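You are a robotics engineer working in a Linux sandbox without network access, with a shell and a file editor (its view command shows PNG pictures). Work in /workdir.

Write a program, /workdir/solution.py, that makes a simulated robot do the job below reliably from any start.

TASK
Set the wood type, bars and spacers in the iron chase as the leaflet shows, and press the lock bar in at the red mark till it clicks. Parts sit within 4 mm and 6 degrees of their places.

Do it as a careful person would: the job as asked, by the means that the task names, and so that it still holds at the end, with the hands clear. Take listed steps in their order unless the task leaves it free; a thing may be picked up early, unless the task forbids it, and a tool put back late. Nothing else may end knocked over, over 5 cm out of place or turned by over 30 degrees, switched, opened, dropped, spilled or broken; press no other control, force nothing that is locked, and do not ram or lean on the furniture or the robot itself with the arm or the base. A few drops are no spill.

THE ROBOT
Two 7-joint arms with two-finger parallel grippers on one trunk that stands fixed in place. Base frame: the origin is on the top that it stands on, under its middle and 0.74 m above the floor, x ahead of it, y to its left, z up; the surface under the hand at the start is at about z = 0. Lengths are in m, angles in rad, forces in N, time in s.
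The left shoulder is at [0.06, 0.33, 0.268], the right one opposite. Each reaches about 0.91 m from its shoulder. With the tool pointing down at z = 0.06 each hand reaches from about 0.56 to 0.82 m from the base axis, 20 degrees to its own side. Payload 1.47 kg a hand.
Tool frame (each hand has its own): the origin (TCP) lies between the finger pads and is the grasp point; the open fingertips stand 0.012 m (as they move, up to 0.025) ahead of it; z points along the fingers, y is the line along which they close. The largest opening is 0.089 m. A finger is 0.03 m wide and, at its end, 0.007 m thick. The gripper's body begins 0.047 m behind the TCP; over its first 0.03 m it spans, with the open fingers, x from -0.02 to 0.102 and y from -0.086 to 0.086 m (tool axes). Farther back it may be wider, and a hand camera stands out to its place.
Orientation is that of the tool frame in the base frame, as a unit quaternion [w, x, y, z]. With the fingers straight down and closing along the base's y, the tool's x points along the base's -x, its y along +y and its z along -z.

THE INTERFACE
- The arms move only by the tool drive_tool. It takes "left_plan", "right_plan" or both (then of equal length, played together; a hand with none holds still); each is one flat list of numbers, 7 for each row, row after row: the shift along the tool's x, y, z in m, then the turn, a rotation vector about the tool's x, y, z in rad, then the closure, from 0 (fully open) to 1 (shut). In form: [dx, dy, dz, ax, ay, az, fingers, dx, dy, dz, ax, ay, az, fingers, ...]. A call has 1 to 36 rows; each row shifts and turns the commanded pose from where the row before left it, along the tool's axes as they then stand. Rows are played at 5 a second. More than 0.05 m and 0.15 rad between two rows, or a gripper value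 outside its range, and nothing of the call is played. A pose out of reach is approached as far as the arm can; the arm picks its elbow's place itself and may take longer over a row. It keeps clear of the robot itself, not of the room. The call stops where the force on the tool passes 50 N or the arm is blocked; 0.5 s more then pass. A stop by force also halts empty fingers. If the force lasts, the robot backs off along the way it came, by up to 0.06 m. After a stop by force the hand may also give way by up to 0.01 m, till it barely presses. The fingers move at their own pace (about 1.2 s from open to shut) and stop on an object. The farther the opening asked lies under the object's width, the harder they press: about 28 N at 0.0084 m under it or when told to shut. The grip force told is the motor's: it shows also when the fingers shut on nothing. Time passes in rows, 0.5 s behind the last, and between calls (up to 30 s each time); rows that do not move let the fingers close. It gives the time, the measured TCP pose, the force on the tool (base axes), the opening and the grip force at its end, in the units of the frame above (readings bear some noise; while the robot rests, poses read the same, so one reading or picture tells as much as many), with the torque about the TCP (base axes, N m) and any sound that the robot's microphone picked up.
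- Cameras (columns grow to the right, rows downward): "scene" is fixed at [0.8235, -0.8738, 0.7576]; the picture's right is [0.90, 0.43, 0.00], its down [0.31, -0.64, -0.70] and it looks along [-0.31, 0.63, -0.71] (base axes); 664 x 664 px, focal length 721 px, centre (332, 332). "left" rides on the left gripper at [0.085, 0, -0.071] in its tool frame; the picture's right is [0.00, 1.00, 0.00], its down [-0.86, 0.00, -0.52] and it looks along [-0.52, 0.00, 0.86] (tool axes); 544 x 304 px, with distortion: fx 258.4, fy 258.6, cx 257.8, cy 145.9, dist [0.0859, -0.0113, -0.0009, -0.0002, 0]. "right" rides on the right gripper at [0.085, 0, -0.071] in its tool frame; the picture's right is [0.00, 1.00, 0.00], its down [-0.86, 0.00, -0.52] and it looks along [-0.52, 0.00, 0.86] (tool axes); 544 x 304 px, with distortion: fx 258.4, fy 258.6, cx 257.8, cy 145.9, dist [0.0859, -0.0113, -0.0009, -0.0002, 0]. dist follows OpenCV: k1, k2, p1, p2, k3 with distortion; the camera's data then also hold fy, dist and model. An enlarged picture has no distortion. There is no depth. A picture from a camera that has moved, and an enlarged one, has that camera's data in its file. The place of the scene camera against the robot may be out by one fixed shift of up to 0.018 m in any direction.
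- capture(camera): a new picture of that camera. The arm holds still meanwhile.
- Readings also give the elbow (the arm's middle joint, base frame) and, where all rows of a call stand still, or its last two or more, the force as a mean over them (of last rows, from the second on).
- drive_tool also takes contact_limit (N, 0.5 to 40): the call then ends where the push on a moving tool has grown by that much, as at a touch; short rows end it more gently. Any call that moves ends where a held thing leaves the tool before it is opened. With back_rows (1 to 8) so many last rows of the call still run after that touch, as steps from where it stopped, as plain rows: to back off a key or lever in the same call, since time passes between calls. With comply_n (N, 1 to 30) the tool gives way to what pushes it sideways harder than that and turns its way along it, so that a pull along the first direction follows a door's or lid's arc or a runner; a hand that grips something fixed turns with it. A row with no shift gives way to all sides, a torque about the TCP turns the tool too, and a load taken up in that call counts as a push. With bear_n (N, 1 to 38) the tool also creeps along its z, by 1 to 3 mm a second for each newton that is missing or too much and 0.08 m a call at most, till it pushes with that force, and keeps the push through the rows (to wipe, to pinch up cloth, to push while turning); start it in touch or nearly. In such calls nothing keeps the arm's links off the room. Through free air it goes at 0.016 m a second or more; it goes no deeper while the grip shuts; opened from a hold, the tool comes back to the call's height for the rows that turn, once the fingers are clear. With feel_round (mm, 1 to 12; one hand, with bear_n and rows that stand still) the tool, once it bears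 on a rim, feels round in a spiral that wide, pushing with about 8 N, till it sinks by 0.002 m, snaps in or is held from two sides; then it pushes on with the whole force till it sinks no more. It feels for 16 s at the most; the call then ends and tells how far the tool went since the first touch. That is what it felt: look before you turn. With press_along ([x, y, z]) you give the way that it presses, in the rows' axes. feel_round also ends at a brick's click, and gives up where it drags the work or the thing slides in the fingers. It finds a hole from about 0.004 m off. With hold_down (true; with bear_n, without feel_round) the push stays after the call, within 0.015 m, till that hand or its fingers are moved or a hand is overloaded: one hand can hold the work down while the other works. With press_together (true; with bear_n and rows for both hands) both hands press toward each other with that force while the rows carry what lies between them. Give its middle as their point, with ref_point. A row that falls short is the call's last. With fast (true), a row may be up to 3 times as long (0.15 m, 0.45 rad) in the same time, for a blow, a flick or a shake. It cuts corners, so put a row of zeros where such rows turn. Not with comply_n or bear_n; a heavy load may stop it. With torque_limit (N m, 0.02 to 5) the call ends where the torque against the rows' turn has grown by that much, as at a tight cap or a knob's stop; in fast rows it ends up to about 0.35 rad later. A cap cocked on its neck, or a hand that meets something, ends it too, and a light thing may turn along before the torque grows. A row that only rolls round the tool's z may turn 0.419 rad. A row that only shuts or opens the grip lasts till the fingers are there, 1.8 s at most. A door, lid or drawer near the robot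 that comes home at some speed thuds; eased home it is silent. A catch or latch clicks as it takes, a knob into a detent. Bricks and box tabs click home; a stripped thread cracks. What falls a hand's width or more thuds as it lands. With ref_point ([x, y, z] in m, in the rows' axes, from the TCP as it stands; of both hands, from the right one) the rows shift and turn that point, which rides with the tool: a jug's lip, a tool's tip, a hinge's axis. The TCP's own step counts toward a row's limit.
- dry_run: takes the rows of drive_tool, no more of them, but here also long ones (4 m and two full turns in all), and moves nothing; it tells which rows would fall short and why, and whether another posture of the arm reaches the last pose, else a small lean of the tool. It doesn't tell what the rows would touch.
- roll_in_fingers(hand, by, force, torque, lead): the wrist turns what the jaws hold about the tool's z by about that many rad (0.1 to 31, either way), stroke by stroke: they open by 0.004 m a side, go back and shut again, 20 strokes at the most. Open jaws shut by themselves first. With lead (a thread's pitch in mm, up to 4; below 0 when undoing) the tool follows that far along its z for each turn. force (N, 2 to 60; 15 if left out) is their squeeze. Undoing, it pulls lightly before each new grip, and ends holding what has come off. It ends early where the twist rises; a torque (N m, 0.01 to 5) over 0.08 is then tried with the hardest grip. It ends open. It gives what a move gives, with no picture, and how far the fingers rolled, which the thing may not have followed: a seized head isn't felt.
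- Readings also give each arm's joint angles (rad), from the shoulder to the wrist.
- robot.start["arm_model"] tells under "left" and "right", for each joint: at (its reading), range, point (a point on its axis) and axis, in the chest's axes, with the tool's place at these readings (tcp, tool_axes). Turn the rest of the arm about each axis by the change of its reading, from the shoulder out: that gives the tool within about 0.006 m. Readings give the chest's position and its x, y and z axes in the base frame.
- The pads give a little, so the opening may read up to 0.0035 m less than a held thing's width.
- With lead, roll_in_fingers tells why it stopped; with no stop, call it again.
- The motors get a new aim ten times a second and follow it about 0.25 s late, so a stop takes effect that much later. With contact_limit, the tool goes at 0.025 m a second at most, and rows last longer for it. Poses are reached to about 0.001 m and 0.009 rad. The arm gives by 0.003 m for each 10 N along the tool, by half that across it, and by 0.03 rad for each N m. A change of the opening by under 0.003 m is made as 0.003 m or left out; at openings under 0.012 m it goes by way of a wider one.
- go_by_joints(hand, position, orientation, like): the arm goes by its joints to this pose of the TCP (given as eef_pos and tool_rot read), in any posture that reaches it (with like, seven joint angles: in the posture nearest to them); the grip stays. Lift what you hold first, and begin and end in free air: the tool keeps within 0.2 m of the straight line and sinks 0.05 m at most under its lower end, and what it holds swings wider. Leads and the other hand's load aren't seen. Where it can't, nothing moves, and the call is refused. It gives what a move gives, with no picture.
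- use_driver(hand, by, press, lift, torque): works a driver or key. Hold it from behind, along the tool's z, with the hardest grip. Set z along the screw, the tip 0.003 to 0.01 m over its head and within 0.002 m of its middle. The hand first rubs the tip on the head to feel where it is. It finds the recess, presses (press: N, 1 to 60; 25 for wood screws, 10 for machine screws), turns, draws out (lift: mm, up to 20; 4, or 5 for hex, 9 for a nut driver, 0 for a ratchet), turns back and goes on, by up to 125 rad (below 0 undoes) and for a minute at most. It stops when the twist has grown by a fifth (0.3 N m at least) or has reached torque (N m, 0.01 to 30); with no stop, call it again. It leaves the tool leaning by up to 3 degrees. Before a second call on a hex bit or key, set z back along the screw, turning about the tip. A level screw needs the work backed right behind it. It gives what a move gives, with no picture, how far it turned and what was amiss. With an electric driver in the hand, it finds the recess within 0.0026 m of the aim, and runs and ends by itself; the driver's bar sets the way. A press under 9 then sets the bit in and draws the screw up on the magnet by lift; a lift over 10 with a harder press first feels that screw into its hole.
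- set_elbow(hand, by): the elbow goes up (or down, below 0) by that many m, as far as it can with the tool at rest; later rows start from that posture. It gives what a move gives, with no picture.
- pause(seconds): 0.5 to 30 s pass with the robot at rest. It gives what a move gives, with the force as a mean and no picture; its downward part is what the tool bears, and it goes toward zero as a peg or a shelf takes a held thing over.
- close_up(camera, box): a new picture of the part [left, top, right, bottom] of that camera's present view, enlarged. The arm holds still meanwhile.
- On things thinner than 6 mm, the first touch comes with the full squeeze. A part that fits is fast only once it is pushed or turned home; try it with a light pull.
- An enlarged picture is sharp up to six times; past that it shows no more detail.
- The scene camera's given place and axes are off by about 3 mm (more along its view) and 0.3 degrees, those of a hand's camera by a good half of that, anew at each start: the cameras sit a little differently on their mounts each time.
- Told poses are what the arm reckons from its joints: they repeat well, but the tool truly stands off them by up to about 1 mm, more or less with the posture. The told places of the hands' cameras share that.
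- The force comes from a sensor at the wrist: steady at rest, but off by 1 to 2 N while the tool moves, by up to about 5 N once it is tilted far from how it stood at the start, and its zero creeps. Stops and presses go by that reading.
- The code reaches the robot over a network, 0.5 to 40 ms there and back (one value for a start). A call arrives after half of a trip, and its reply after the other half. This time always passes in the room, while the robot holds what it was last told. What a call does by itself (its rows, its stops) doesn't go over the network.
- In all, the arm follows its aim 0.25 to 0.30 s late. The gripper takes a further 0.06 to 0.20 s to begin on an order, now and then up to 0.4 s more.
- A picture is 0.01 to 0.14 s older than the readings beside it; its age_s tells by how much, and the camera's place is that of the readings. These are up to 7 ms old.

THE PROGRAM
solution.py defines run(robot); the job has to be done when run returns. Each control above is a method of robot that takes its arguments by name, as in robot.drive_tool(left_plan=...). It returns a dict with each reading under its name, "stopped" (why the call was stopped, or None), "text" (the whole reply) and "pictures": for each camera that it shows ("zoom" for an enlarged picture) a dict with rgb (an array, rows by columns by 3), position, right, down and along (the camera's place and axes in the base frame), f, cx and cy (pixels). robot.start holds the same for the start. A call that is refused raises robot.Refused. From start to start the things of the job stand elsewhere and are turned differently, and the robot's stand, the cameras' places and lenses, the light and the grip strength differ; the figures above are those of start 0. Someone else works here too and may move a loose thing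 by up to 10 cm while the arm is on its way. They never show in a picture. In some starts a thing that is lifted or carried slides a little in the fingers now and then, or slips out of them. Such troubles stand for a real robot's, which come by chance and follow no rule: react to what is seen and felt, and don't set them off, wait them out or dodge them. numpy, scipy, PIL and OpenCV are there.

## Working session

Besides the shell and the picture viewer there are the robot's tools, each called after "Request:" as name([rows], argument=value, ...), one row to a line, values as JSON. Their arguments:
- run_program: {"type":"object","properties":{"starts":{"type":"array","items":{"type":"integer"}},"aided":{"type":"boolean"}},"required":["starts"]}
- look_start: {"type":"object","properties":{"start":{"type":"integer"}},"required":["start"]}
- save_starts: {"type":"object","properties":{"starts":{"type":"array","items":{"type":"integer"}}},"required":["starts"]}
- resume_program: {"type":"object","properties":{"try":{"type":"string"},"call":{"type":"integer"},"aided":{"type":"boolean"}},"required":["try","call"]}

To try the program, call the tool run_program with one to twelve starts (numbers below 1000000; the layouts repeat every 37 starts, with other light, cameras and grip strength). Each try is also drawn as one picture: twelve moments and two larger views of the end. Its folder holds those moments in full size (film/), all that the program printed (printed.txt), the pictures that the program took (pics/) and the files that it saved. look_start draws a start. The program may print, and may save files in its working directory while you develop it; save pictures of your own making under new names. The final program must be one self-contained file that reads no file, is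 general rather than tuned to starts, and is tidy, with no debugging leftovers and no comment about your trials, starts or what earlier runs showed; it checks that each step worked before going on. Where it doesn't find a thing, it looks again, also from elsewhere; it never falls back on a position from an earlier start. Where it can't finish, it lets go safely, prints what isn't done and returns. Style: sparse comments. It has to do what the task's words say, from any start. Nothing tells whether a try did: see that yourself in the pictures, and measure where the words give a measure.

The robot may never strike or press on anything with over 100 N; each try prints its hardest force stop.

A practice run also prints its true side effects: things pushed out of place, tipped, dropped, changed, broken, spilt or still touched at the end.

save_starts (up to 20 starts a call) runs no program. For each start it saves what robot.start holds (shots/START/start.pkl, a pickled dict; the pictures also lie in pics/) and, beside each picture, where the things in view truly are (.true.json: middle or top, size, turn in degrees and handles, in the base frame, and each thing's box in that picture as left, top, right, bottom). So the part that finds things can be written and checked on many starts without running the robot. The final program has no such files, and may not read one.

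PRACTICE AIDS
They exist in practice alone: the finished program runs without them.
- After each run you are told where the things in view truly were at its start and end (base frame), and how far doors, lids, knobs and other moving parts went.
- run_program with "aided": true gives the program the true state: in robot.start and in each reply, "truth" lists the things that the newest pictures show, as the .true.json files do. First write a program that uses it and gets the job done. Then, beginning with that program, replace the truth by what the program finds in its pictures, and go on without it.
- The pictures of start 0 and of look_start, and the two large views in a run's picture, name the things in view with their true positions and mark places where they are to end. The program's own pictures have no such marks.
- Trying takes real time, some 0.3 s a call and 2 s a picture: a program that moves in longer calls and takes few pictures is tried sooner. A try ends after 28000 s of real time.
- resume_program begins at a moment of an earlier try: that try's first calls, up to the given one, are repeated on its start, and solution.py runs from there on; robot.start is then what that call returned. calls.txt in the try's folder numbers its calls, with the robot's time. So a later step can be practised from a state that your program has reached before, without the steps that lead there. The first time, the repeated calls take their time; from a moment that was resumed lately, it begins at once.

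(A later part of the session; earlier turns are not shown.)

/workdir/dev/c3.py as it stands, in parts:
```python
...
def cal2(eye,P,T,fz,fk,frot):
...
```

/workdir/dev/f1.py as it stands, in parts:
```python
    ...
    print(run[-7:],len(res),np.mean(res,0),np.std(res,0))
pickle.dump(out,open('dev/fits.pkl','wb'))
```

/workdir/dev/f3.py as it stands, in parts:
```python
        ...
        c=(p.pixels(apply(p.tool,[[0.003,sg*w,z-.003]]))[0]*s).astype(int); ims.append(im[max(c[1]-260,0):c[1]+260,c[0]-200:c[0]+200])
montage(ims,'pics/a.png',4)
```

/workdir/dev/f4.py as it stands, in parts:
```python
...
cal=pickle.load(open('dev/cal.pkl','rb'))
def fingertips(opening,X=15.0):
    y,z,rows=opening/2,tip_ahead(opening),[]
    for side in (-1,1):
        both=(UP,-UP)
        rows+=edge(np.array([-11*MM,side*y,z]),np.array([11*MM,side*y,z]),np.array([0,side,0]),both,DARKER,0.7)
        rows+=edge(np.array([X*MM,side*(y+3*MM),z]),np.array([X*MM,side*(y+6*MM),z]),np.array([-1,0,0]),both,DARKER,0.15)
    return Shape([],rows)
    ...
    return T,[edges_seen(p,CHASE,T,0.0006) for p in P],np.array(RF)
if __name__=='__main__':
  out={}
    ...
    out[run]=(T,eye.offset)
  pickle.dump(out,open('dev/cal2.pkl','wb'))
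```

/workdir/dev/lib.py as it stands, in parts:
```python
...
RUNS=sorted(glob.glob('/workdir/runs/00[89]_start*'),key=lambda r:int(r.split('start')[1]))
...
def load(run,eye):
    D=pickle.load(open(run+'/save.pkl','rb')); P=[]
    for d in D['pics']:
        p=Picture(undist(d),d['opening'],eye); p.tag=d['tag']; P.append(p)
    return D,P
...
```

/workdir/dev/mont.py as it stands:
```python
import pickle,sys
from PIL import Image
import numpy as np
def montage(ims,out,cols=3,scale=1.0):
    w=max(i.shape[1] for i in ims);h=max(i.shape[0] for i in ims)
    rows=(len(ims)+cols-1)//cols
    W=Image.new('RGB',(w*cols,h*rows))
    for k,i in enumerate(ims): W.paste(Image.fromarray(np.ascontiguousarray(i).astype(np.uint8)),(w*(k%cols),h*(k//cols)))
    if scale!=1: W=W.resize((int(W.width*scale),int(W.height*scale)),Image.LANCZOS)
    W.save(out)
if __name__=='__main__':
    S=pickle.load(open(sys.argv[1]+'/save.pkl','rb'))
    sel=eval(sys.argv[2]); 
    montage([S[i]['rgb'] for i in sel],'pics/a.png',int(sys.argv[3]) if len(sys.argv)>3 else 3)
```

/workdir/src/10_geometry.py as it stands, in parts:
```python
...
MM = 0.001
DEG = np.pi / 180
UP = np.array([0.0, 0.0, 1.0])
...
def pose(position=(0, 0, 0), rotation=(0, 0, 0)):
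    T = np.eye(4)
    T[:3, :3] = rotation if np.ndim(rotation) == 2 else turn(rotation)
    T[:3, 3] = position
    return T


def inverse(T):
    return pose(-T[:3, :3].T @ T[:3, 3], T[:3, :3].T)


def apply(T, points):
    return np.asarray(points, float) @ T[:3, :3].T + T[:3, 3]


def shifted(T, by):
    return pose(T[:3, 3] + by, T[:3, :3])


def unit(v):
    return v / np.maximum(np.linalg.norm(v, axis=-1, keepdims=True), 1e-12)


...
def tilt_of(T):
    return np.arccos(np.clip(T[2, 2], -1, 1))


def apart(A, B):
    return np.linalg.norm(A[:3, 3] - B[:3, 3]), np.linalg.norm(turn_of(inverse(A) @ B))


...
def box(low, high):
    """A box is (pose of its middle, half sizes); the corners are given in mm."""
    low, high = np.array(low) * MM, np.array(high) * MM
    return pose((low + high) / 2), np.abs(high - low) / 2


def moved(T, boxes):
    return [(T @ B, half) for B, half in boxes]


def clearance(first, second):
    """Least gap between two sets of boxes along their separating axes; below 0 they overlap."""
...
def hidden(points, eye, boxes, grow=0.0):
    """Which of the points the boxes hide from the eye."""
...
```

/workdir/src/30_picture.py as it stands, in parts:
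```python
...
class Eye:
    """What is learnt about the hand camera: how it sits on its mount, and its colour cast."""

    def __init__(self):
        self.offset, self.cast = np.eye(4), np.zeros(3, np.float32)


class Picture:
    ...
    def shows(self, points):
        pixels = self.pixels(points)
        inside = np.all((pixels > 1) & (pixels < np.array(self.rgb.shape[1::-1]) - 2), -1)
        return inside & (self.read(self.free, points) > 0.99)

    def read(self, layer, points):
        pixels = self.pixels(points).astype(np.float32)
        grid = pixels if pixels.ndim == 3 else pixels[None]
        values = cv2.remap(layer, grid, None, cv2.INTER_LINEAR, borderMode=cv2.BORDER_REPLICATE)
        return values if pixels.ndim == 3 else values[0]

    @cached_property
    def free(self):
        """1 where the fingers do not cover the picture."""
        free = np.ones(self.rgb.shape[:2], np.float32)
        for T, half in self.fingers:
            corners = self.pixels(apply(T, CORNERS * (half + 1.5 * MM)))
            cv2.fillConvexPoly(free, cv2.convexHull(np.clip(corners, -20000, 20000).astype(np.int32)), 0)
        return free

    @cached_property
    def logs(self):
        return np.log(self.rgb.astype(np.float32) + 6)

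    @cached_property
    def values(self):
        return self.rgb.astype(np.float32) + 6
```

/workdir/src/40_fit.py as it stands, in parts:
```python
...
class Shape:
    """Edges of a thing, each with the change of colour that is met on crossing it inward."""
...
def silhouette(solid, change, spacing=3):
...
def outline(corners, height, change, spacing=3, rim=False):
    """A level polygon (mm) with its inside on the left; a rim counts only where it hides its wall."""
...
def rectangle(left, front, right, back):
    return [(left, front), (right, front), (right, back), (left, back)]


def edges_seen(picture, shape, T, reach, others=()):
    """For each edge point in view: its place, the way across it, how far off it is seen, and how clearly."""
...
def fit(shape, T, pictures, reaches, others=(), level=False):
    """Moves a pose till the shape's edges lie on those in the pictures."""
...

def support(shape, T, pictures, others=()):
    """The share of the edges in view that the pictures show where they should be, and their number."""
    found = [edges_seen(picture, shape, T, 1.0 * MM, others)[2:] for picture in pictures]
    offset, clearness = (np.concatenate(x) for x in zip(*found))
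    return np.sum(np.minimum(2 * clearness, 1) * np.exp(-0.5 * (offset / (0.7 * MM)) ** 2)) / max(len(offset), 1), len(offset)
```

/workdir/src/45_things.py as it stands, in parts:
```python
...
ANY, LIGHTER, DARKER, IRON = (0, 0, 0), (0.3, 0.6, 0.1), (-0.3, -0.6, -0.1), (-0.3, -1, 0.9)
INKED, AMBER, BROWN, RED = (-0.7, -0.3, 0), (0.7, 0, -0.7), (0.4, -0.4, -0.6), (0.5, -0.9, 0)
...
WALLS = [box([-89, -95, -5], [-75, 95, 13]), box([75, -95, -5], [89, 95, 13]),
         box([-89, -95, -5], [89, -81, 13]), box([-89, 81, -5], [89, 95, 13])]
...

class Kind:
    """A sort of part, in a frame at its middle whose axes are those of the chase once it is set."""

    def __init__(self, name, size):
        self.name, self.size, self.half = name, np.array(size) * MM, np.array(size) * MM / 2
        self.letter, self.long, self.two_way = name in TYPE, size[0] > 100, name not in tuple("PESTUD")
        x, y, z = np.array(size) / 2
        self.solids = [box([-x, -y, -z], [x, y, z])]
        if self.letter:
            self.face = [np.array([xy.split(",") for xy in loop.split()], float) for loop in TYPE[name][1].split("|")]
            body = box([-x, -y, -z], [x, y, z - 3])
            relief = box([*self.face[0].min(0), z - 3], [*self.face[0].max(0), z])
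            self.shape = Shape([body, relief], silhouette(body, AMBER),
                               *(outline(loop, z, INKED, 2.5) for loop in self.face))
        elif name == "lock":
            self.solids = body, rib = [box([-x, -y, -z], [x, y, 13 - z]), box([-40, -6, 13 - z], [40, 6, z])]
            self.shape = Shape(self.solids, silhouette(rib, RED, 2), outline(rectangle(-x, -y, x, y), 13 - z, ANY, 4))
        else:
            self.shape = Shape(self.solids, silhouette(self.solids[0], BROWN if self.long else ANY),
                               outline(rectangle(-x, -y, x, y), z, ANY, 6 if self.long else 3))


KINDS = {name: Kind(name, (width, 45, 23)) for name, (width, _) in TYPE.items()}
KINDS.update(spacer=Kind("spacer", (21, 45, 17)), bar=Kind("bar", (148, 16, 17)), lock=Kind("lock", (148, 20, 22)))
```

```bash
cd /workdir; sed -i 's/def fingertips(opening,X=15.0)/def fingertips(opening,X=14.2)/' dev/f4.py; python dev/f4.py | awk 'NR%2==0' | cut -c1-150; cat > dev/col.py <<'E'
from lib import *
cal=pickle.load(open('dev/cal2.pkl','rb')); fits=pickle.load(open('dev/fits.pkl','rb'))
rng=np.random.default_rng(0); S={}
def add(n,v): S.setdefault(n,[]).append(v)
for run in RUNS:
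    eye=Eye(); D,P=load(run,eye); C,eye.offset=cal[run]
    o=P[0]; L=cv2.GaussianBlur(o.logs,(0,0),1.5)[10:-10,20:-20][o.free[10:-10,20:-20]>0]; lum=L.mean(1); warm=L[:,0]-L[:,2]
    br=L[lum>np.median(lum)]; w=br[:,0]-br[:,2]; ref=np.median(br[w<np.median(w)],0); print(run[-7:],np.exp(ref)-6)
    allb=[b for n,T,s,t in fits[run] for b in moved(T,KINDS[n].solids)]+moved(C,WALLS)
    for p in P:
        if p.tag not in('surz','calz'): continue
        def take(n,X):
            ok=p.shows(X)&~hidden(X,p.origin,allb,-.0005)
            if ok.any(): add(n,p.read(p.logs,X[ok])-ref)
        for n,T,s,t in fits[run]:
            if s<.6: continue
            k=KINDS[n]; h=k.half; top=np.c_[rng.uniform(-1,1,(40,2))*(h[:2]-.003),np.full(40,h[2])]
            side=[]
            for ax,sg in product((0,1),(-1,1)):
                q=rng.uniform(-1,1,(10,3))*(h-.004); q[:,ax]=sg*h[ax]; nrm=T[:3,ax]*sg
                if unit(p.origin-T[:3,3])@nrm>.3: side.append(q)
            if k.letter:
                d=np.array([sum((1 if i==0 else 0)*cv2.pointPolygonTest(l.astype(np.float32),(x*1e3,y*1e3),True) for i,l in enumerate(k.face)) for x,y,_ in top])
                if len(k.face)==1: take('ink',apply(T,top[d>2]).reshape(-1,3)) if (d>2).any() else 0
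                if (d<-3).any(): take('amber top',apply(T,top[d<-3]))
                if side: take('amber side',apply(T,np.vstack(side)))
            elif n=='lock':
                take('rib',apply(T,top*[.5,.5,1])); take('steel',apply(T,top*[.15,1,0]+[.06,0,.002]))
            else:
                take(n+' top',apply(T,top))
                if side: take(n+' side',apply(T,np.vstack(side)))
            if t<2 and n!='lock':
                q=rng.uniform(-1,1,(60,3))*(h+.012); q[:,2]=-h[2]; q=q[(np.abs(q[:,:2])>h[:2]+.003).any(1)]; X=apply(T,q); X=X[np.abs(apply(inverse(C),X)[:,1])<.1]
                if len(X): take('board',X)
        take('floor',apply(C,np.c_[rng.uniform(-.07,.07,(40,2)),np.zeros(40)])); take('rim',apply(C,np.c_[rng.uniform(-.07,.07,20),np.full(20,.088),np.full(20,.013)]))
        take('mark',apply(C,np.c_[rng.uniform(-.03,.03,20),np.full(20,-.088),np.full(20,.013)]))
        take('table',apply(C,np.c_[rng.uniform(-.2,.3,40),rng.uniform(-.3,-.22,40),np.full(40,-.014)]))
im=np.full((700,1500,3),255,np.uint8)
cols=dict(zip(S,[(0,0,0),(255,128,0),(200,80,0),(0,160,0),(0,90,0),(0,200,200),(0,0,255),(255,0,255),(255,0,0),(128,128,128),(128,0,128),(0,100,255),(200,200,0),(100,50,0),(255,150,150)]))
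for n,v in S.items():
    v=np.vstack(v); F=np.c_[v.mean(1),v[:,0]-v[:,1],v[:,1]-v[:,2]]
    print('%-12s'%n,'lum',np.percentile(F[:,0],[2,50,98]),'r-g',np.percentile(F[:,1],[2,50,98]),'g-b',np.percentile(F[:,2],[2,50,98]))
    F=F[rng.choice(len(F),700)]
    for l,a,b in F:
        cv2.circle(im,(int(100+(a+b)*420),int(80-l*270)),1,cols[n],-1); cv2.circle(im,(int(900+a*420),int(600-b*500)),1,cols[n],-1)
    m=np.median(F,0); cv2.putText(im,n,(int(100+(m[1]+m[2])*420),int(80-m[0]*270)),0,.6,(0,0,0),2); cv2.putText(im,n,(int(900+m[1]*420),int(600-m[2]*500)),0,.6,(0,0,0),2)
montage([im],'pics/a.png',1); pickle.dump(S,open('dev/col.pkl','wb'))
E
python dev/col.py
```

```text
_start0 [ 517.92 -314.76   13.3 ] -45.00 tool [-4.57 -1.71  6.18] [ 0.33 -0.06  0.27] [0.38 0.56 0.49 0.46 0.72] [ 0.03 -0.04  0.05 -0.07]
_start1 [ 555.09 -348.71   13.98] -44.88 tool [-0.6  -0.54  1.85] [ 0.37 -0.07  0.02] [0.35 0.46 0.49 0.45 0.75] [ 0.06 -0.03  0.04 -0.1 ]
_start3 [ 519.14 -316.32   14.59] -44.98 tool [-0.09  0.74 -1.27] [ 0.41  0.03 -0.13] [0.44 0.43 0.59 0.38 0.66] [ 0.05 -0.07  0.05 -0.04]
_start4 [ 520.68 -314.93   14.05] -45.02 tool [-1.57  1.61  2.64] [ 0.12 -0.09  0.08] [0.44 0.5  0.52 0.43 0.8 ] [ 0.03 -0.05  0.05 -0.05]
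_start6 [ 520.66 -313.95   14.03] -44.96 tool [0.39 0.34 3.14] [ 0.08 -0.03 -0.  ] [0.53 0.5  0.54 0.3  0.96] [ 0.04 -0.03  0.03 -0.07]
_start7 [ 520.15 -315.6    13.82] -45.02 tool [-2.79 -0.67  0.48] [0.48 0.14 0.11] [0.56 0.36 0.52 0.37 0.74] [ 0.06 -0.05  0.04 -0.06]
_start8 [ 520.69 -314.46   13.96] -45.00 tool [ 0.59  0.68 -1.87] [ 0.19 -0.16 -0.02] [0.34 0.46 0.52 0.32 0.71] [ 0.07 -0.05  0.04 -0.08]
start10 [ 485.65 -349.57   14.77] -44.91 tool [-0.47 -0.03  1.8 ] [ 0.24 -0.06  0.12] [0.51 0.55 0.51 0.37 0.69] [ 0.07 -0.04  0.04 -0.05]
start12 [ 520.21 -314.47   13.14] -44.96 tool [-4.    2.46  2.36] [ 0.01 -0.02  0.05] [0.43 0.36 0.49 0.35 0.65] [ 0.03 -0.04  0.02 -0.03]
start16 [ 483.84 -350.39   13.66] -45.07 tool [-0.23  1.41 -4.18] [0.14 0.05 0.12] [0.5  0.35 0.53 0.36 0.8 ] [ 0.03 -0.06  0.06 -0.04]
start17 [ 591.05 -386.28   13.71] -45.03 tool [-0.22  0.42  0.69] [ 0.35 -0.03 -0.25] [0.5  0.35 0.51 0.36 0.74] [ 0.05 -0.09  0.06 -0.04]
_start0 [187.36 184.21 177.8 ]
_start1 [191.94 183.7  172.49]
_start3 [228.43 220.85 208.04]
_start4 [175.76 162.79 155.52]
_start6 [250.05 245.94 251.03]
_start7 [200.83 202.76 198.6 ]
_start8 [223.13 230.07 233.67]
start10 [214.89 217.96 216.  ]
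start12 [208.04 204.37 198.32]
start16 [191.27 188.81 182.79]
start17 [229.4  223.09 215.66]
board        lum [-0.94 -0.39 -0.09] r-g [0.09 0.12 0.18] g-b [0.13 0.21 0.26]
amber side   lum [-1.43 -0.9  -0.59] r-g [0.27 0.33 0.38] g-b [0.41 0.53 0.65]
bar top      lum [-1.41 -1.03 -0.8 ] r-g [0.18 0.25 0.32] g-b [0.1  0.18 0.26]
bar side     lum [-2.05 -1.49 -0.95] r-g [0.16 0.27 0.36] g-b [0.19 0.29 0.42]
floor        lum [-0.91 -0.54 -0.32] r-g [-0.02 -0.01  0.02] g-b [-0.06 -0.04 -0.01]
rim          lum [-1.38 -1.06 -0.62] r-g [-0.04 -0.02  0.03] g-b [-0.08 -0.05 -0.01]
mark         lum [-0.77 -0.58 -0.23] r-g [0.46 0.77 0.99] g-b [0.   0.05 0.11]
spacer side  lum [-1.15 -0.65 -0.43] r-g [0.14 0.16 0.23] g-b [0.27 0.32 0.42]
ink          lum [-1.59 -1.23 -1.05] r-g [0.   0.04 0.09] g-b [-0.03  0.01  0.06]
amber top    lum [-0.99 -0.48 -0.23] r-g [0.23 0.28 0.32] g-b [0.36 0.49 0.55]
spacer top   lum [-0.49 -0.11  0.06] r-g [0.04 0.1  0.12] g-b [0.2  0.22 0.27]
rib          lum [-1.15 -0.68 -0.4 ] r-g [0.74 0.88 1.05] g-b [0.03 0.08 0.15]
steel        lum [-0.48 -0.13  0.34] r-g [-0.02  0.    0.03] g-b [-0.03 -0.01  0.02]
table        lum [-0.19  0.03  0.17] r-g [-0.01  0.    0.01] g-b [-0.01  0.    0.02]
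```

View /workdir/pics/a.png

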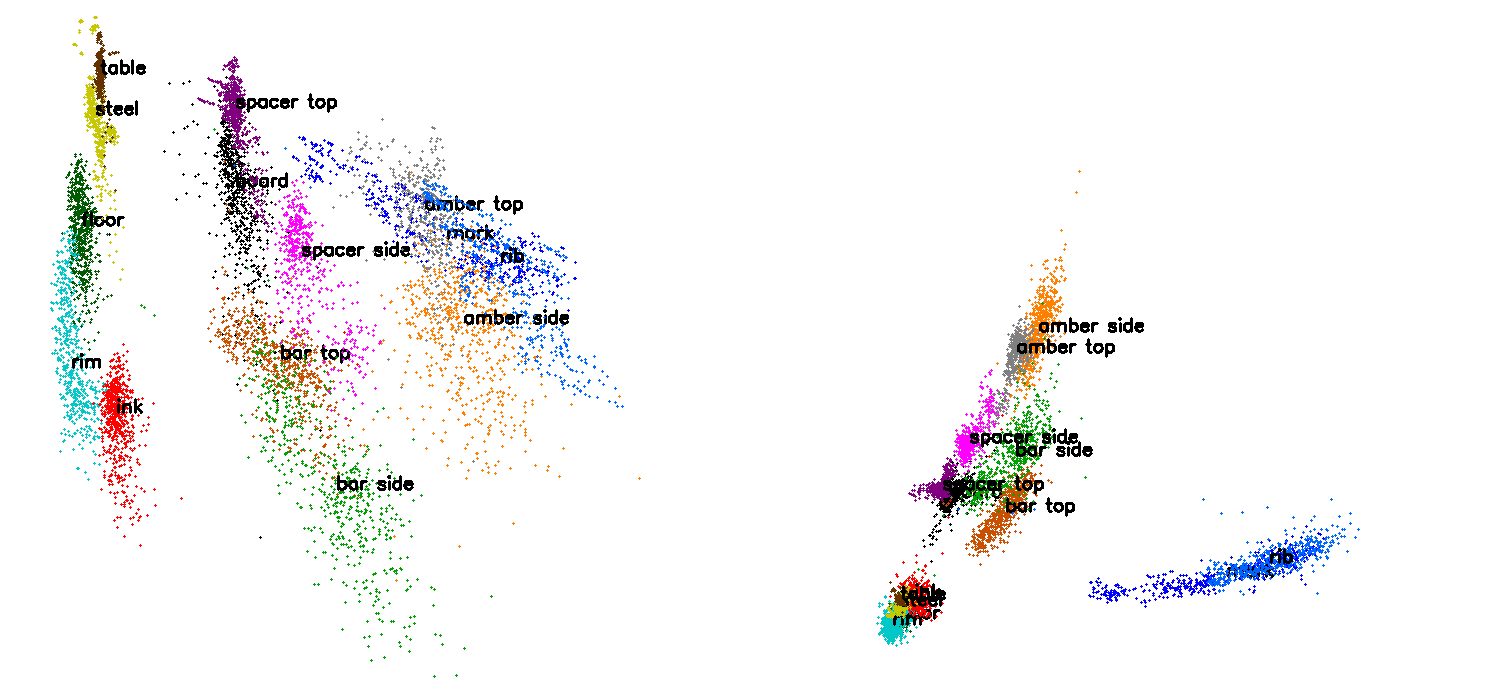

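```bash
cd /workdir; sed -i 's/def fingertips(opening,X=14.2)/def fingertips(opening,X=15.7)/' dev/f4.py; python dev/f4.py | awk 'NR%2==0' | cut -c1-130
python - <<'E'
s=open('src/30_picture.py').read()
s=s.replace('''    """What is learnt about the hand camera: how it sits on its mount, and its colour cast."""

    def __init__(self):
        self.offset, self.cast = np.eye(4), np.zeros(3, np.float32)
''','''    """What is learnt about the hand camera: how it sits on its mount, and how it shows the bare table."""

    def __init__(self):
        self.offset, self.white = np.eye(4), np.zeros(3, np.float32)

    def balance(self, picture):
        logs = np.log(cv2.GaussianBlur(picture.values, (0, 0), 1.5))[picture.free > 0]
        bright = logs[logs.mean(1) >= np.median(logs.mean(1))]
        warmth = bright[:, 0] - bright[:, 2]
        self.white = np.median(bright[warmth <= np.median(warmth)], 0)


def ramp(x, none, full):
    return np.clip((x - none) / (full - none), 0, 1)
''')
s=s[:s.index("    @cached_property\n    def logs")]+'''    @cached_property
    def values(self):
        return self.rgb.astype(np.float32) + 6

    @cached_property
    def layers(self):
        """How much each pixel looks like each material."""
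        logs = np.log(cv2.GaussianBlur(self.values, (0, 0), 0.6)) - self.eye.white
        light, red, yellow = logs.mean(2), logs[..., 0] - logs[..., 1], logs[..., 1] - logs[..., 2]
        grey = ramp(red, 0.21, 0.13) * ramp(yellow, 0.24, 0.13)
        pale = ramp(yellow, 0.08, 0.16) * ramp(red, 0.28, 0.2) * ramp(yellow - red, 0, 0.05) * ramp(light, -1.35, -1.1)
        return {
            "ink": grey * ramp(light, -0.65, -1.0),
            "iron": grey * ramp(light, -0.5, -0.8),
            "amber": ramp(red, 0.16, 0.23) * ramp(yellow, 0.28, 0.4) * ramp(yellow - red, -0.02, 0.08),
            "brown": (ramp(light, -0.55, -0.8) * ramp(red, 0.11, 0.17) * ramp(yellow - red, 0.16, 0.07)
                      * ramp(red - yellow, 0.35, 0.25)),
            "red": ramp(red - yellow, 0.22, 0.4),
            "pale": pale,
            "sheen": light + 0.4 * ramp(yellow, 0.05, 0.18)}
'''
open('src/30_picture.py','w').write(s)

s=open('src/45_things.py').read()
a=s.index("class Kind:"); b=s.index("KINDS = {")
s=s[:a]+'''def skin(solid, spacing=4 * MM):
    """Points spread over the faces of a box, with the faces' normals."""
    (T, half), points, normals = solid, [], []
    for i, side in product(range(3), (-1, 1)):
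        ticks = [np.linspace(2 * MM - h, h - 2 * MM, max(2, int(2 * h / spacing))) for h in half]
        ticks[i] = [side * half[i]]
        face = list(product(*ticks))
        points += face
        normals += [side * np.eye(3)[i]] * len(face)
    return apply(T, points), np.array(normals)


class Kind:
    """A sort of part, in a frame at its middle whose axes are those of the chase once it is set."""

    def __init__(self, name, size):
        self.name, self.size, self.half = name, np.array(size) * MM, np.array(size) * MM / 2
        self.letter, self.long, self.two_way = name in TYPE, size[0] > 100, name not in tuple("PESTUD")
        x, y, z = np.array(size) / 2
        body = box([-x, -y, -z], [x, y, z])
        self.solids = [body]
        if self.letter:
            self.face = [np.array([xy.split(",") for xy in loop.split()], float) for loop in TYPE[name][1].split("|")]
            body = box([-x, -y, -z], [x, y, z - 3])
            relief = box([*self.face[0].min(0), z - 3], [*self.face[0].max(0), z])
            self.shape = Shape([body, relief], silhouette(body, AMBER),
                               *(outline(loop, z, INKED, 2.5) for loop in self.face))
            self.grid = np.array(list(product(np.arange(-x + 0.3, x, 0.8), np.arange(-y + 0.3, y, 0.8), [z]))) * MM
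            self.inked = self.inks(self.grid[:, 0], self.grid[:, 1])
        elif name == "lock":
            self.solids = [box([-x, -y, -z], [x, y, 13 - z]), box([-40, -6, 13 - z], [40, 6, z])]
            body = self.solids[1]
            self.shape = Shape(self.solids, silhouette(body, RED, 2), outline(rectangle(-x, -y, x, y), 13 - z, ANY, 4))
        else:
            self.shape = Shape(self.solids, silhouette(body, BROWN if self.long else ANY),
                               outline(rectangle(-x, -y, x, y), z, ANY, 6 if self.long else 3))
        self.material = {"spacer": "pale", "bar": "brown", "lock": "red"}.get(name, "amber")
        self.skin = skin(body)

    def inks(self, x, y):
        """How much ink the letter's face has at these places."""
        sheet = np.zeros((400, 400), np.float32)
        cv2.fillPoly(sheet, [np.round(loop * 5 + 200).astype(np.int32) for loop in self.face], 1)
        return ndimage.map_coordinates(cv2.blur(sheet, (5, 5)), [y / MM * 5 + 200, x / MM * 5 + 200], order=1)


'''+s[b:]
open('src/45_things.py','w').write(s)
E
cat > src/50_find.py <<'E'

# ---------------------------------------------------------------- finding things

CELL = 2 * MM
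HALF_TURN = pose(rotation=np.pi * UP)


class Part:
    def __init__(self, kind, T, score=1.0):
        self.kind, self.T, self.score = kind, T, score

    @property
    def place(self):
        return self.T[:3, 3]

    @property
    def solids(self):
        return moved(self.T, self.kind.solids)


def solids_of(parts):
    return [solid for part in parts for solid in part.solids]


def near(point, boxes, distance):
    return [(T, half) for T, half in boxes
            if np.linalg.norm(np.maximum(np.abs((point - T[:3, 3]) @ T[:3, :3]) - half, 0)) < distance]


def stencil_axes(reach, angle, cell=CELL):
    """The x and y, in mm, of a square stencil's cells in a frame turned by the angle."""
    y, x = np.mgrid[-reach:reach + 1, -reach:reach + 1] * cell / MM
    return x * np.cos(angle) + y * np.sin(angle), y * np.cos(angle) - x * np.sin(angle)


def within(x, y, half_x, half_y):
    return ramp(np.abs(x), half_x + 1, half_x - 1) * ramp(np.abs(y), half_y + 1, half_y - 1)


def contrast(plus, minus):
    return (plus / plus.sum() - minus / minus.sum()).astype(np.float32)


@lru_cache(None)
def stencils(name):
    """For each heading, the kernels that answer to a thing seen from above."""
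    result = []
    if name in TYPE:
        kind = KINDS[name]
        for angle in np.arange(0, 180 if kind.two_way or name in "SD" else 360, 10) * DEG:
            x, y = stencil_axes(16, angle)
            ink = kind.inks(x * MM, y * MM)
            result.append((angle, [contrast(ink, within(x, y, kind.half[0] / MM + 3, 25.5) * (1 - ink))]))
    elif name == "spacer":
        for angle in np.arange(0, 180, 6) * DEG:
            x, y = stencil_axes(15, angle)
            sides = [(sign * x - 10.5, y, 20) for sign in (-1, 1)] + [(sign * y - 22.5, x, 8.5) for sign in (-1, 1)]
            result.append((angle, [contrast(within(out + 2.5, along, 1.5, half), within(out - 2.5, along, 1.5, half))
                                   for out, along, half in sides]))
    else:
        length, width, step = {"bar": (74, 8, 3), "lock": (40, 6, 5), "block": (12, 21, 10)}[name]
        for angle in np.arange(0, 180, step) * DEG:
            x, y = stencil_axes(max(length, width) // 2 + 9, angle)
            ends = within(x, y, length + 9, width) - within(x, y, length + 2, width)
            flanks = within(x, y, length, width + 10) - within(x, y, length, width + 4)
            result.append((angle, [contrast(within(x, y, length, width), ends / ends.sum() + flanks / flanks.sum())]))
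    return result


class Ground:
    """A picture laid out on a level plane round a point."""

    def __init__(self, picture, middle, radius, cell=CELL):
        ticks = np.arange(-radius, radius, cell)
        x, y = np.meshgrid(middle[0] + ticks, middle[1] + ticks)
        points = np.dstack([x, y, np.full_like(x, middle[2])])
        seen = picture.shows(points)
        crop = (ndimage.find_objects(seen.astype(np.uint8)) or [np.s_[:2, :2]])[0]
        self.picture, self.points, self.seen, self.cell = picture, points[crop], seen[crop], cell
        self.blur = 0.4 * cell * picture.f / np.linalg.norm(middle - picture.origin)

    def layer(self, name):
        return self.picture.read(cv2.GaussianBlur(self.picture.layers[name], (0, 0), self.blur), self.points) * self.seen

    def share(self, name, width):
        return cv2.GaussianBlur(self.layer(name), (0, 0), width / self.cell)

    def peaks(self, answers, allowed, least):
        """The local bests among (label, heading, score map) answers, as (score, label, pose)."""
        best, which, labels = np.zeros(self.seen.shape, np.float32), np.zeros(self.seen.shape, int), []
        for label, angle, score in answers:
            which[score > best] = len(labels)
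            best = np.maximum(best, score)
            labels.append((label, angle))
        best *= allowed & self.seen
        best += np.random.default_rng(0).random(best.shape, np.float32) * 1e-4
        tops = (best > least) & (best == ndimage.maximum_filter(best, 9))
        return [(best[at], labels[which[at]][0], pose(self.points[at], labels[which[at]][1] * UP))
                for at in zip(*np.nonzero(tops))]

    def search(self, names, layer, allowed, least, enough=1.0):
        if not allowed.any():
            return []
        values = self.layer(layer)
        return self.peaks(((name, angle, np.mean([np.clip(cv2.filter2D(values, -1, k) / enough, -1, 1) for k in kernels], 0))
                           for name in names for angle, kernels in stencils(name)), allowed, least)

    def seeds(self):
        amber = self.share("amber", 12 * MM)
        found = (self.search(TYPE, "ink", (amber > 0.02) & (self.share("ink", 8 * MM) > 0.15), 0.4)
                 + self.search(["bar"], "brown", self.share("brown", 3 * MM) > 0.5, 0.45)
                 + self.search(["lock"], "red", self.share("red", 2 * MM) > 0.5, 0.45))
        spacers = self.search(["spacer"], "sheen", self.share("pale", 6 * MM) > 0.8, 0.55, enough=0.15)
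        return sorted(found, key=lambda seed: -seed[0]) + sorted(spacers, key=lambda seed: -seed[0])[:8]


def likeness(kind, T, pictures, others):
    """How well the pictures show this letter's face at the pose; None if the face is turned away."""
    points, scores = apply(T, kind.grid), []
    for picture in pictures:
        keep = picture.shows(points) & ~hidden(points, picture.origin, others, -0.2 * MM)
        if keep.mean() > 0.7 and unit(picture.origin - T[:3, 3]) @ T[:3, 2] > 0.35:
            ink, inked = picture.read(picture.layers["ink"], points[keep]), kind.inked[keep]
            scores.append(np.mean((ink - ink.mean()) * (inked - inked.mean())) / (ink.std() * inked.std() + 0.003))
    return np.mean(scores) if scores else None


def colouring(kind, T, pictures, others):
    """The share of the part's faces in view that have its colour."""
    points, normals, values = apply(T, kind.skin[0]), kind.skin[1] @ T[:3, :3].T, [np.zeros(1)]
    for picture in pictures:
        keep = (np.sum(unit(picture.origin - points) * normals, 1) > 0.3) & picture.shows(points)
        keep[keep] = ~hidden(points[keep], picture.origin, moved(T, kind.shape.solids) + others, -0.2 * MM)
        if keep.any():
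            values.append(picture.read(picture.layers[kind.material], points[keep]))
    return np.concatenate(values).mean() if len(values) > 1 else 0.5


def judge(kind, T, pictures, others=()):
    """A score from 0 to 1 for the claim that such a part lies at the pose."""
    others = near(T[:3, 3], others, 0.11)
    share, count = support(kind.shape, T, pictures, others)
    looks = likeness(kind, T, pictures, others) if kind.letter else None
    looks = colouring(kind, T, pictures, others) if looks is None else looks
    return min(share, looks + 0.1) * min(1.0, count / (0.3 * len(kind.shape.points)))


def read_letter(T, pictures, others):
    claims = [(likeness(KINDS[name], way, pictures, others) or 0, name, way)
              for name in TYPE for way in (T, T @ HALF_TURN)]
    _, name, T = max(claims, key=lambda claim: claim[0])
    return KINDS[name], T


def showing(kind, T, pictures):
    return [picture for picture in pictures if picture.shows(apply(T, kind.shape.points)).mean() > 0.3]


def settle(kind, T, pictures, others, reaches=(4, 3, 2, 1.5, 1, 1)):
    """Refines a guess, reading a letter anew, and scores it."""
    others = near(T[:3, 3], others, 0.11)
    T = fit(kind.shape, T, pictures, reaches, others)
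    if kind.letter and likeness(kind, T, pictures, others) is not None:
        guess = kind, T
        kind, T = read_letter(T, pictures, others)
        if kind is not guess[0] or T is not guess[1]:
            T = fit(kind.shape, T, pictures, (2, 1.5, 1, 1), others)
    return Part(kind, T, judge(kind, T, pictures, others))


def grow(kind, top, picture, pictures, others):
    """Makes a part of a seed, whose height one picture leaves open."""
    T = fit(kind.shape, shifted(top, -kind.half[2] * UP), [picture], (5, 4, 3), near(top[:3, 3], others, 0.11), level=True)
    pictures, ray = showing(kind, T, pictures), unit(T[:3, 3] - picture.origin)
    if not pictures:
        return Part(kind, T, 0.0)
    tries = [shifted(T, ray * (height - T[2, 3]) / ray[2]) for height in top[2, 3] - kind.half[2] + np.arange(-12, 13, 4) * MM]
    T = max(tries, key=lambda T: support(kind.shape, T, pictures, reach=2.5)[0])
    return settle(kind, T, pictures, others)


def find_parts(pictures, middle, radius, fixed, wanted=lambda point: True):
    """The parts that the pictures show round a point, apart from the fixed solids."""
    parts = []
    seeds = [(seed, picture) for picture in pictures for seed in Ground(picture, middle, radius).seeds()]
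    for (_, name, top), picture in sorted(seeds, key=lambda x: (x[0][1] == "spacer", -x[0][0])):
        sure = [part for part in parts if part.score > 0.72]
        if not wanted(top[:3, 3]) or near(top[:3, 3] - 5 * MM * UP, solids_of(sure) + fixed, 3 * MM):
            continue
        part = grow(KINDS[name], top, picture, pictures, solids_of(sure) + fixed)
        rivals = [other for other in parts if clearance(part.solids, other.solids) < -4 * MM]
        if part.score > max([0.45] + [other.score for other in rivals]) and clearance(part.solids, fixed) > -5 * MM:
            parts = [other for other in parts if other not in rivals] + [part]
    return parts
E
python - <<'E'
s=open('/workdir/src/40_fit.py').read()
s=s.replace("def support(shape, T, pictures, others=()):","def support(shape, T, pictures, others=(), reach=1.0):")
s=s.replace("edges_seen(picture, shape, T, 1.0 * MM, others)[2:]","edges_seen(picture, shape, T, reach * MM, others)[2:]")
s=s.replace("    return np.sum(np.minimum(2 * clearness, 1) * np.exp(-0.5 * (offset / (0.7 * MM)) ** 2)) / max(len(offset), 1), len(offset)",
"    hits = np.minimum(2 * clearness, 1) * np.exp(-0.5 * (offset / (0.8 * reach * MM)) ** 2)\n    return hits.sum() / max(len(hits), 1), len(hits)")
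open('/workdir/src/40_fit.py','w').write(s)
E
cat > dev/d1.py <<'E'
from lib import *
cal=pickle.load(open('dev/cal2.pkl','rb')); fits=pickle.load(open('dev/fits.pkl','rb'))
def report(parts,ref):
    used=set(); sc=[]
    for n,T,s,t in ref:
        m=[p for p in parts if np.linalg.norm(p.place-T[:3,3])<0.012]
        if not m: print('   MISS',n,T[:3,3],t); continue
        p=m[0]; used.add(p); a=apart(p.T,T)[1]
        if p.kind.two_way: a=min(a,apart(p.T@HALF_TURN,T)[1])
        sc.append(p.score)
        if p.kind.name!=n or a>5*DEG or apart(p.T,T)[0]>.004 or p.score<.62: print('   OFF',n,p.kind.name,(p.place-T[:3,3])*1e3,'%.0f deg'%(a/DEG),'tilt',t,'%.2f'%p.score)
    for p in parts:
        if p not in used: print('   FALSE',p.kind.name,p.place,'tilt %.0f'%(tilt_of(p.T)/DEG),'%.2f'%p.score)
    return sc
if __name__=='__main__':
  for run in RUNS:
    eye=Eye(); D,P=load(run,eye); C,eye.offset=cal[run]; eye.balance(P[0]); t=time.time()
    V=[p for p in P if p.tag=='sur']
    parts=find_parts(V,apply(C,[0,0,.015]),0.5,moved(C,WALLS),lambda x:apply(inverse(C),x)[1]<0.17)
    print(run[-7:],len(parts),'%.1fs'%(time.time()-t)); sc=report(parts,fits[run]); print('      min %.2f med %.2f'%(min(sc),np.median(sc)))
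E
python dev/d1.py
```

```text
_start0 [ 517.98 -314.85   13.24] -45.00 tool [-2.84 -1.69  6.69] [ 0.02 -0.06  0.28] [0.33 0.45 0.48 0.36 0.66] [ 0.   -0.    0.0
_start1 [ 555.11 -348.77   13.9 ] -44.89 tool [ 1.16 -0.52  2.4 ] [ 0.05 -0.07  0.04] [0.28 0.36 0.43 0.3  0.66] [ 0.04  0.    0.0
_start3 [ 519.2  -316.25   14.58] -45.00 tool [ 1.64  0.73 -0.7 ] [ 0.1   0.03 -0.14] [0.33 0.41 0.49 0.36 0.6 ] [ 0.01 -0.01 -0. 
_start4 [ 520.67 -314.95   14.04] -45.02 tool [0.25 1.63 3.16] [-0.21 -0.1   0.09] [0.33 0.36 0.46 0.3  0.69] [ 0.01 -0.03  0.04 -
_start6 [ 520.73 -313.96   14.07] -44.97 tool [2.14 0.34 3.64] [-0.22 -0.03  0.  ] [0.39 0.38 0.48 0.26 0.91] [ 0.02 -0.    0.01 -
_start7 [ 520.14 -315.57   13.74] -45.02 tool [-1.06 -0.67  0.97] [0.19 0.15 0.11] [0.39 0.37 0.47 0.32 0.62] [ 0.01 -0.    0.01 -
_start8 [ 520.72 -314.49   13.84] -45.00 tool [ 2.29  0.69 -1.35] [-0.09 -0.16 -0.02] [0.29 0.33 0.48 0.26 0.63] [ 0.02  0.   -0. 
start10 [ 485.7  -349.58   14.73] -44.92 tool [ 1.23 -0.03  2.32] [-0.05 -0.05  0.12] [0.44 0.48 0.47 0.33 0.61] [-0.    0.01  0.0
start12 [ 520.24 -314.44   13.21] -44.96 tool [-2.26  2.46  2.87] [-0.29 -0.02  0.05] [0.36 0.43 0.47 0.34 0.6 ] [-0.01  0.   -0.0
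start16 [ 483.83 -350.35   13.6 ] -45.07 tool [ 1.57  1.42 -3.64] [-0.17  0.05  0.13] [0.35 0.32 0.49 0.32 0.67] [-0.01 -0.03  0.0
start17 [ 591.03 -386.23   13.65] -45.02 tool [1.52 0.41 1.22] [ 0.05 -0.02 -0.24] [0.4  0.32 0.5  0.27 0.6 ] [ 0.01 -0.04  0.01  
_start0 17 19.7s
   OFF D O [ 0.69 -1.03  0.38] 2 deg tilt 0 0.69
   FALSE spacer [ 0.46 -0.41  0.03] tilt 5 0.49
      min 0.66 med 0.77
_start1 20 18.8s
   OFF D O [ 0.52 -0.17  0.63] 2 deg tilt 0 0.74
   FALSE spacer [ 0.48 -0.07  0.  ] tilt 7 0.57
   FALSE spacer [ 0.79 -0.39  0.01] tilt 2 0.49
   FALSE spacer [ 0.49 -0.44  0.01] tilt 6 0.61
   FALSE spacer [ 0.84 -0.58  0.01] tilt 4 0.48
      min 0.70 med 0.79
_start3 18 19.2s
   OFF bar bar [ 1.2   0.7  -6.08] 8 deg tilt 0 0.74
   OFF D O [ 0.42  0.47 -0.32] 3 deg tilt 0 0.70
   FALSE spacer [ 0.76 -0.36  0.01] tilt 3 0.45
   FALSE spacer [ 0.45 -0.4   0.01] tilt 6 0.53
      min 0.68 med 0.80
_start4 17 19.0s
   OFF D O [ 0.5  -0.11  0.16] 2 deg tilt 0 0.71
   FALSE spacer [0.38 0.02 0.  ] tilt 11 0.53
      min 0.71 med 0.80
_start6 20 17.9s
   OFF D O [0.25 0.   0.71] 2 deg tilt 0 0.72
   FALSE spacer [ 0.37  0.01 -0.  ] tilt 11 0.59
   FALSE spacer [ 0.73 -0.37  0.02] tilt 8 0.49
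   FALSE spacer [ 0.47 -0.41  0.03] tilt 7 0.54
   FALSE spacer [ 0.66 -0.37  0.  ] tilt 7 0.46
      min 0.70 med 0.79
_start7 18 18.8s
   OFF D O [ 0.91 -0.29 -0.34] 3 deg tilt 0 0.70
   FALSE spacer [ 0.46 -0.4   0.02] tilt 5 0.54
   FALSE spacer [ 0.32 -0.21  0.01] tilt 7 0.46
      min 0.70 med 0.75
_start8 18 15.6s
   OFF O O [-3.83 -1.75  9.47] 10 deg tilt 19 0.89
   OFF D O [ 0.52 -0.02  0.62] 2 deg tilt 0 0.72
   OFF lock lock [-0.56  0.48  6.31] 1 deg tilt 16 0.76
   FALSE spacer [ 0.49 -0.2   0.01] tilt 9 0.49
   FALSE spacer [ 0.46 -0.4   0.02] tilt 4 0.64
      min 0.72 med 0.82
start10 18 16.5s
   OFF D O [-0.05 -0.38  1.5 ] 2 deg tilt 0 0.72
   FALSE spacer [ 0.43 -0.44  0.03] tilt 5 0.51
   FALSE spacer [ 0.42 -0.08  0.  ] tilt 6 0.50
      min 0.71 med 0.77
start12 18 16.5s
   OFF D O [ 0.54 -0.36  0.78] 2 deg tilt 0 0.71
   FALSE spacer [0.37 0.01 0.  ] tilt 8 0.51
   FALSE spacer [ 0.46 -0.4   0.02] tilt 2 0.49
      min 0.71 med 0.81
start16 16 17.9s
   MISS U [ 0.22 -0.02  0.01] 90
   OFF D O [ 1.08 -0.41  0.17] 3 deg tilt 0 0.69
   OFF lock lock [-0.35 -0.73 -5.32] 11 deg tilt 0 0.70
   FALSE spacer [ 0.33 -0.03 -0.  ] tilt 12 0.58
      min 0.67 med 0.76
start17 19 18.1s
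   OFF D O [-0.19  0.15  0.  ] 2 deg tilt 0 0.72
   FALSE spacer [ 0.53 -0.47  0.01] tilt 11 0.55
   FALSE spacer [ 0.31 -0.13  0.  ] tilt 10 0.53
   FALSE spacer [ 0.52 -0.31  0.  ] tilt 7 0.49
      min 0.72 med 0.81
```

```bash
cd /workdir; cat > dev/d2.py <<'E'
from lib import *
cal=pickle.load(open('dev/cal2.pkl','rb')); fits=pickle.load(open('dev/fits.pkl','rb')); ims=[]
for run in RUNS[:4]:
    eye=Eye(); D,P=load(run,eye); C,eye.offset=cal[run]; eye.balance(P[0])
    for tag in ('sur','surz'):
        V=[p for p in P if p.tag==tag]
        for n,T,s,t in fits[run]:
            if n!='D': continue
            W=showing(KINDS[n],T,V); r=[]
            for k,F in (('D',T),('D',T@HALF_TURN),('O',T)):
                F=fit(KINDS[k].shape,F,W,(2,1,1)); r+=[likeness(KINDS[k],F,W,[]),support(KINDS[k].shape,F,W)[0]]
            print(tag,len(W),np.array(r)*100)
            p=W[0]; X=apply(T,np.dstack([*np.meshgrid(np.arange(-20,20,.2),np.arange(30,-30,-.2)),np.full((300,200),11.5)])*MM)
            ims+=[p.read(p.rgb,X),np.dstack([p.read(p.layers['ink'],X)*255]*3)]
k=KINDS['D']; ims.append(np.dstack([k.inks(*np.meshgrid(np.arange(-20,20,.2)*MM,np.arange(30,-30,-.2)*MM))*255]*3))
montage(ims,'pics/a.png',8)
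E
python dev/d2.py
```

```text
sur 3 [73.58 69.92 68.91 64.06 75.58 69.17]
surz 4 [84.89 79.97 78.45 74.05 85.13 79.81]
sur 3 [76.55 75.79 71.9  68.17 78.71 73.9 ]
surz 4 [87.82 84.36 80.9  77.26 87.49 81.59]
sur 3 [74.54 74.88 69.47 68.25 75.86 70.25]
surz 4 [86.61 85.57 79.94 78.74 86.41 82.93]
sur 3 [76.66 75.51 71.29 67.49 78.12 71.17]
surz 4 [88.67 86.38 81.28 78.9  87.64 83.29]
```

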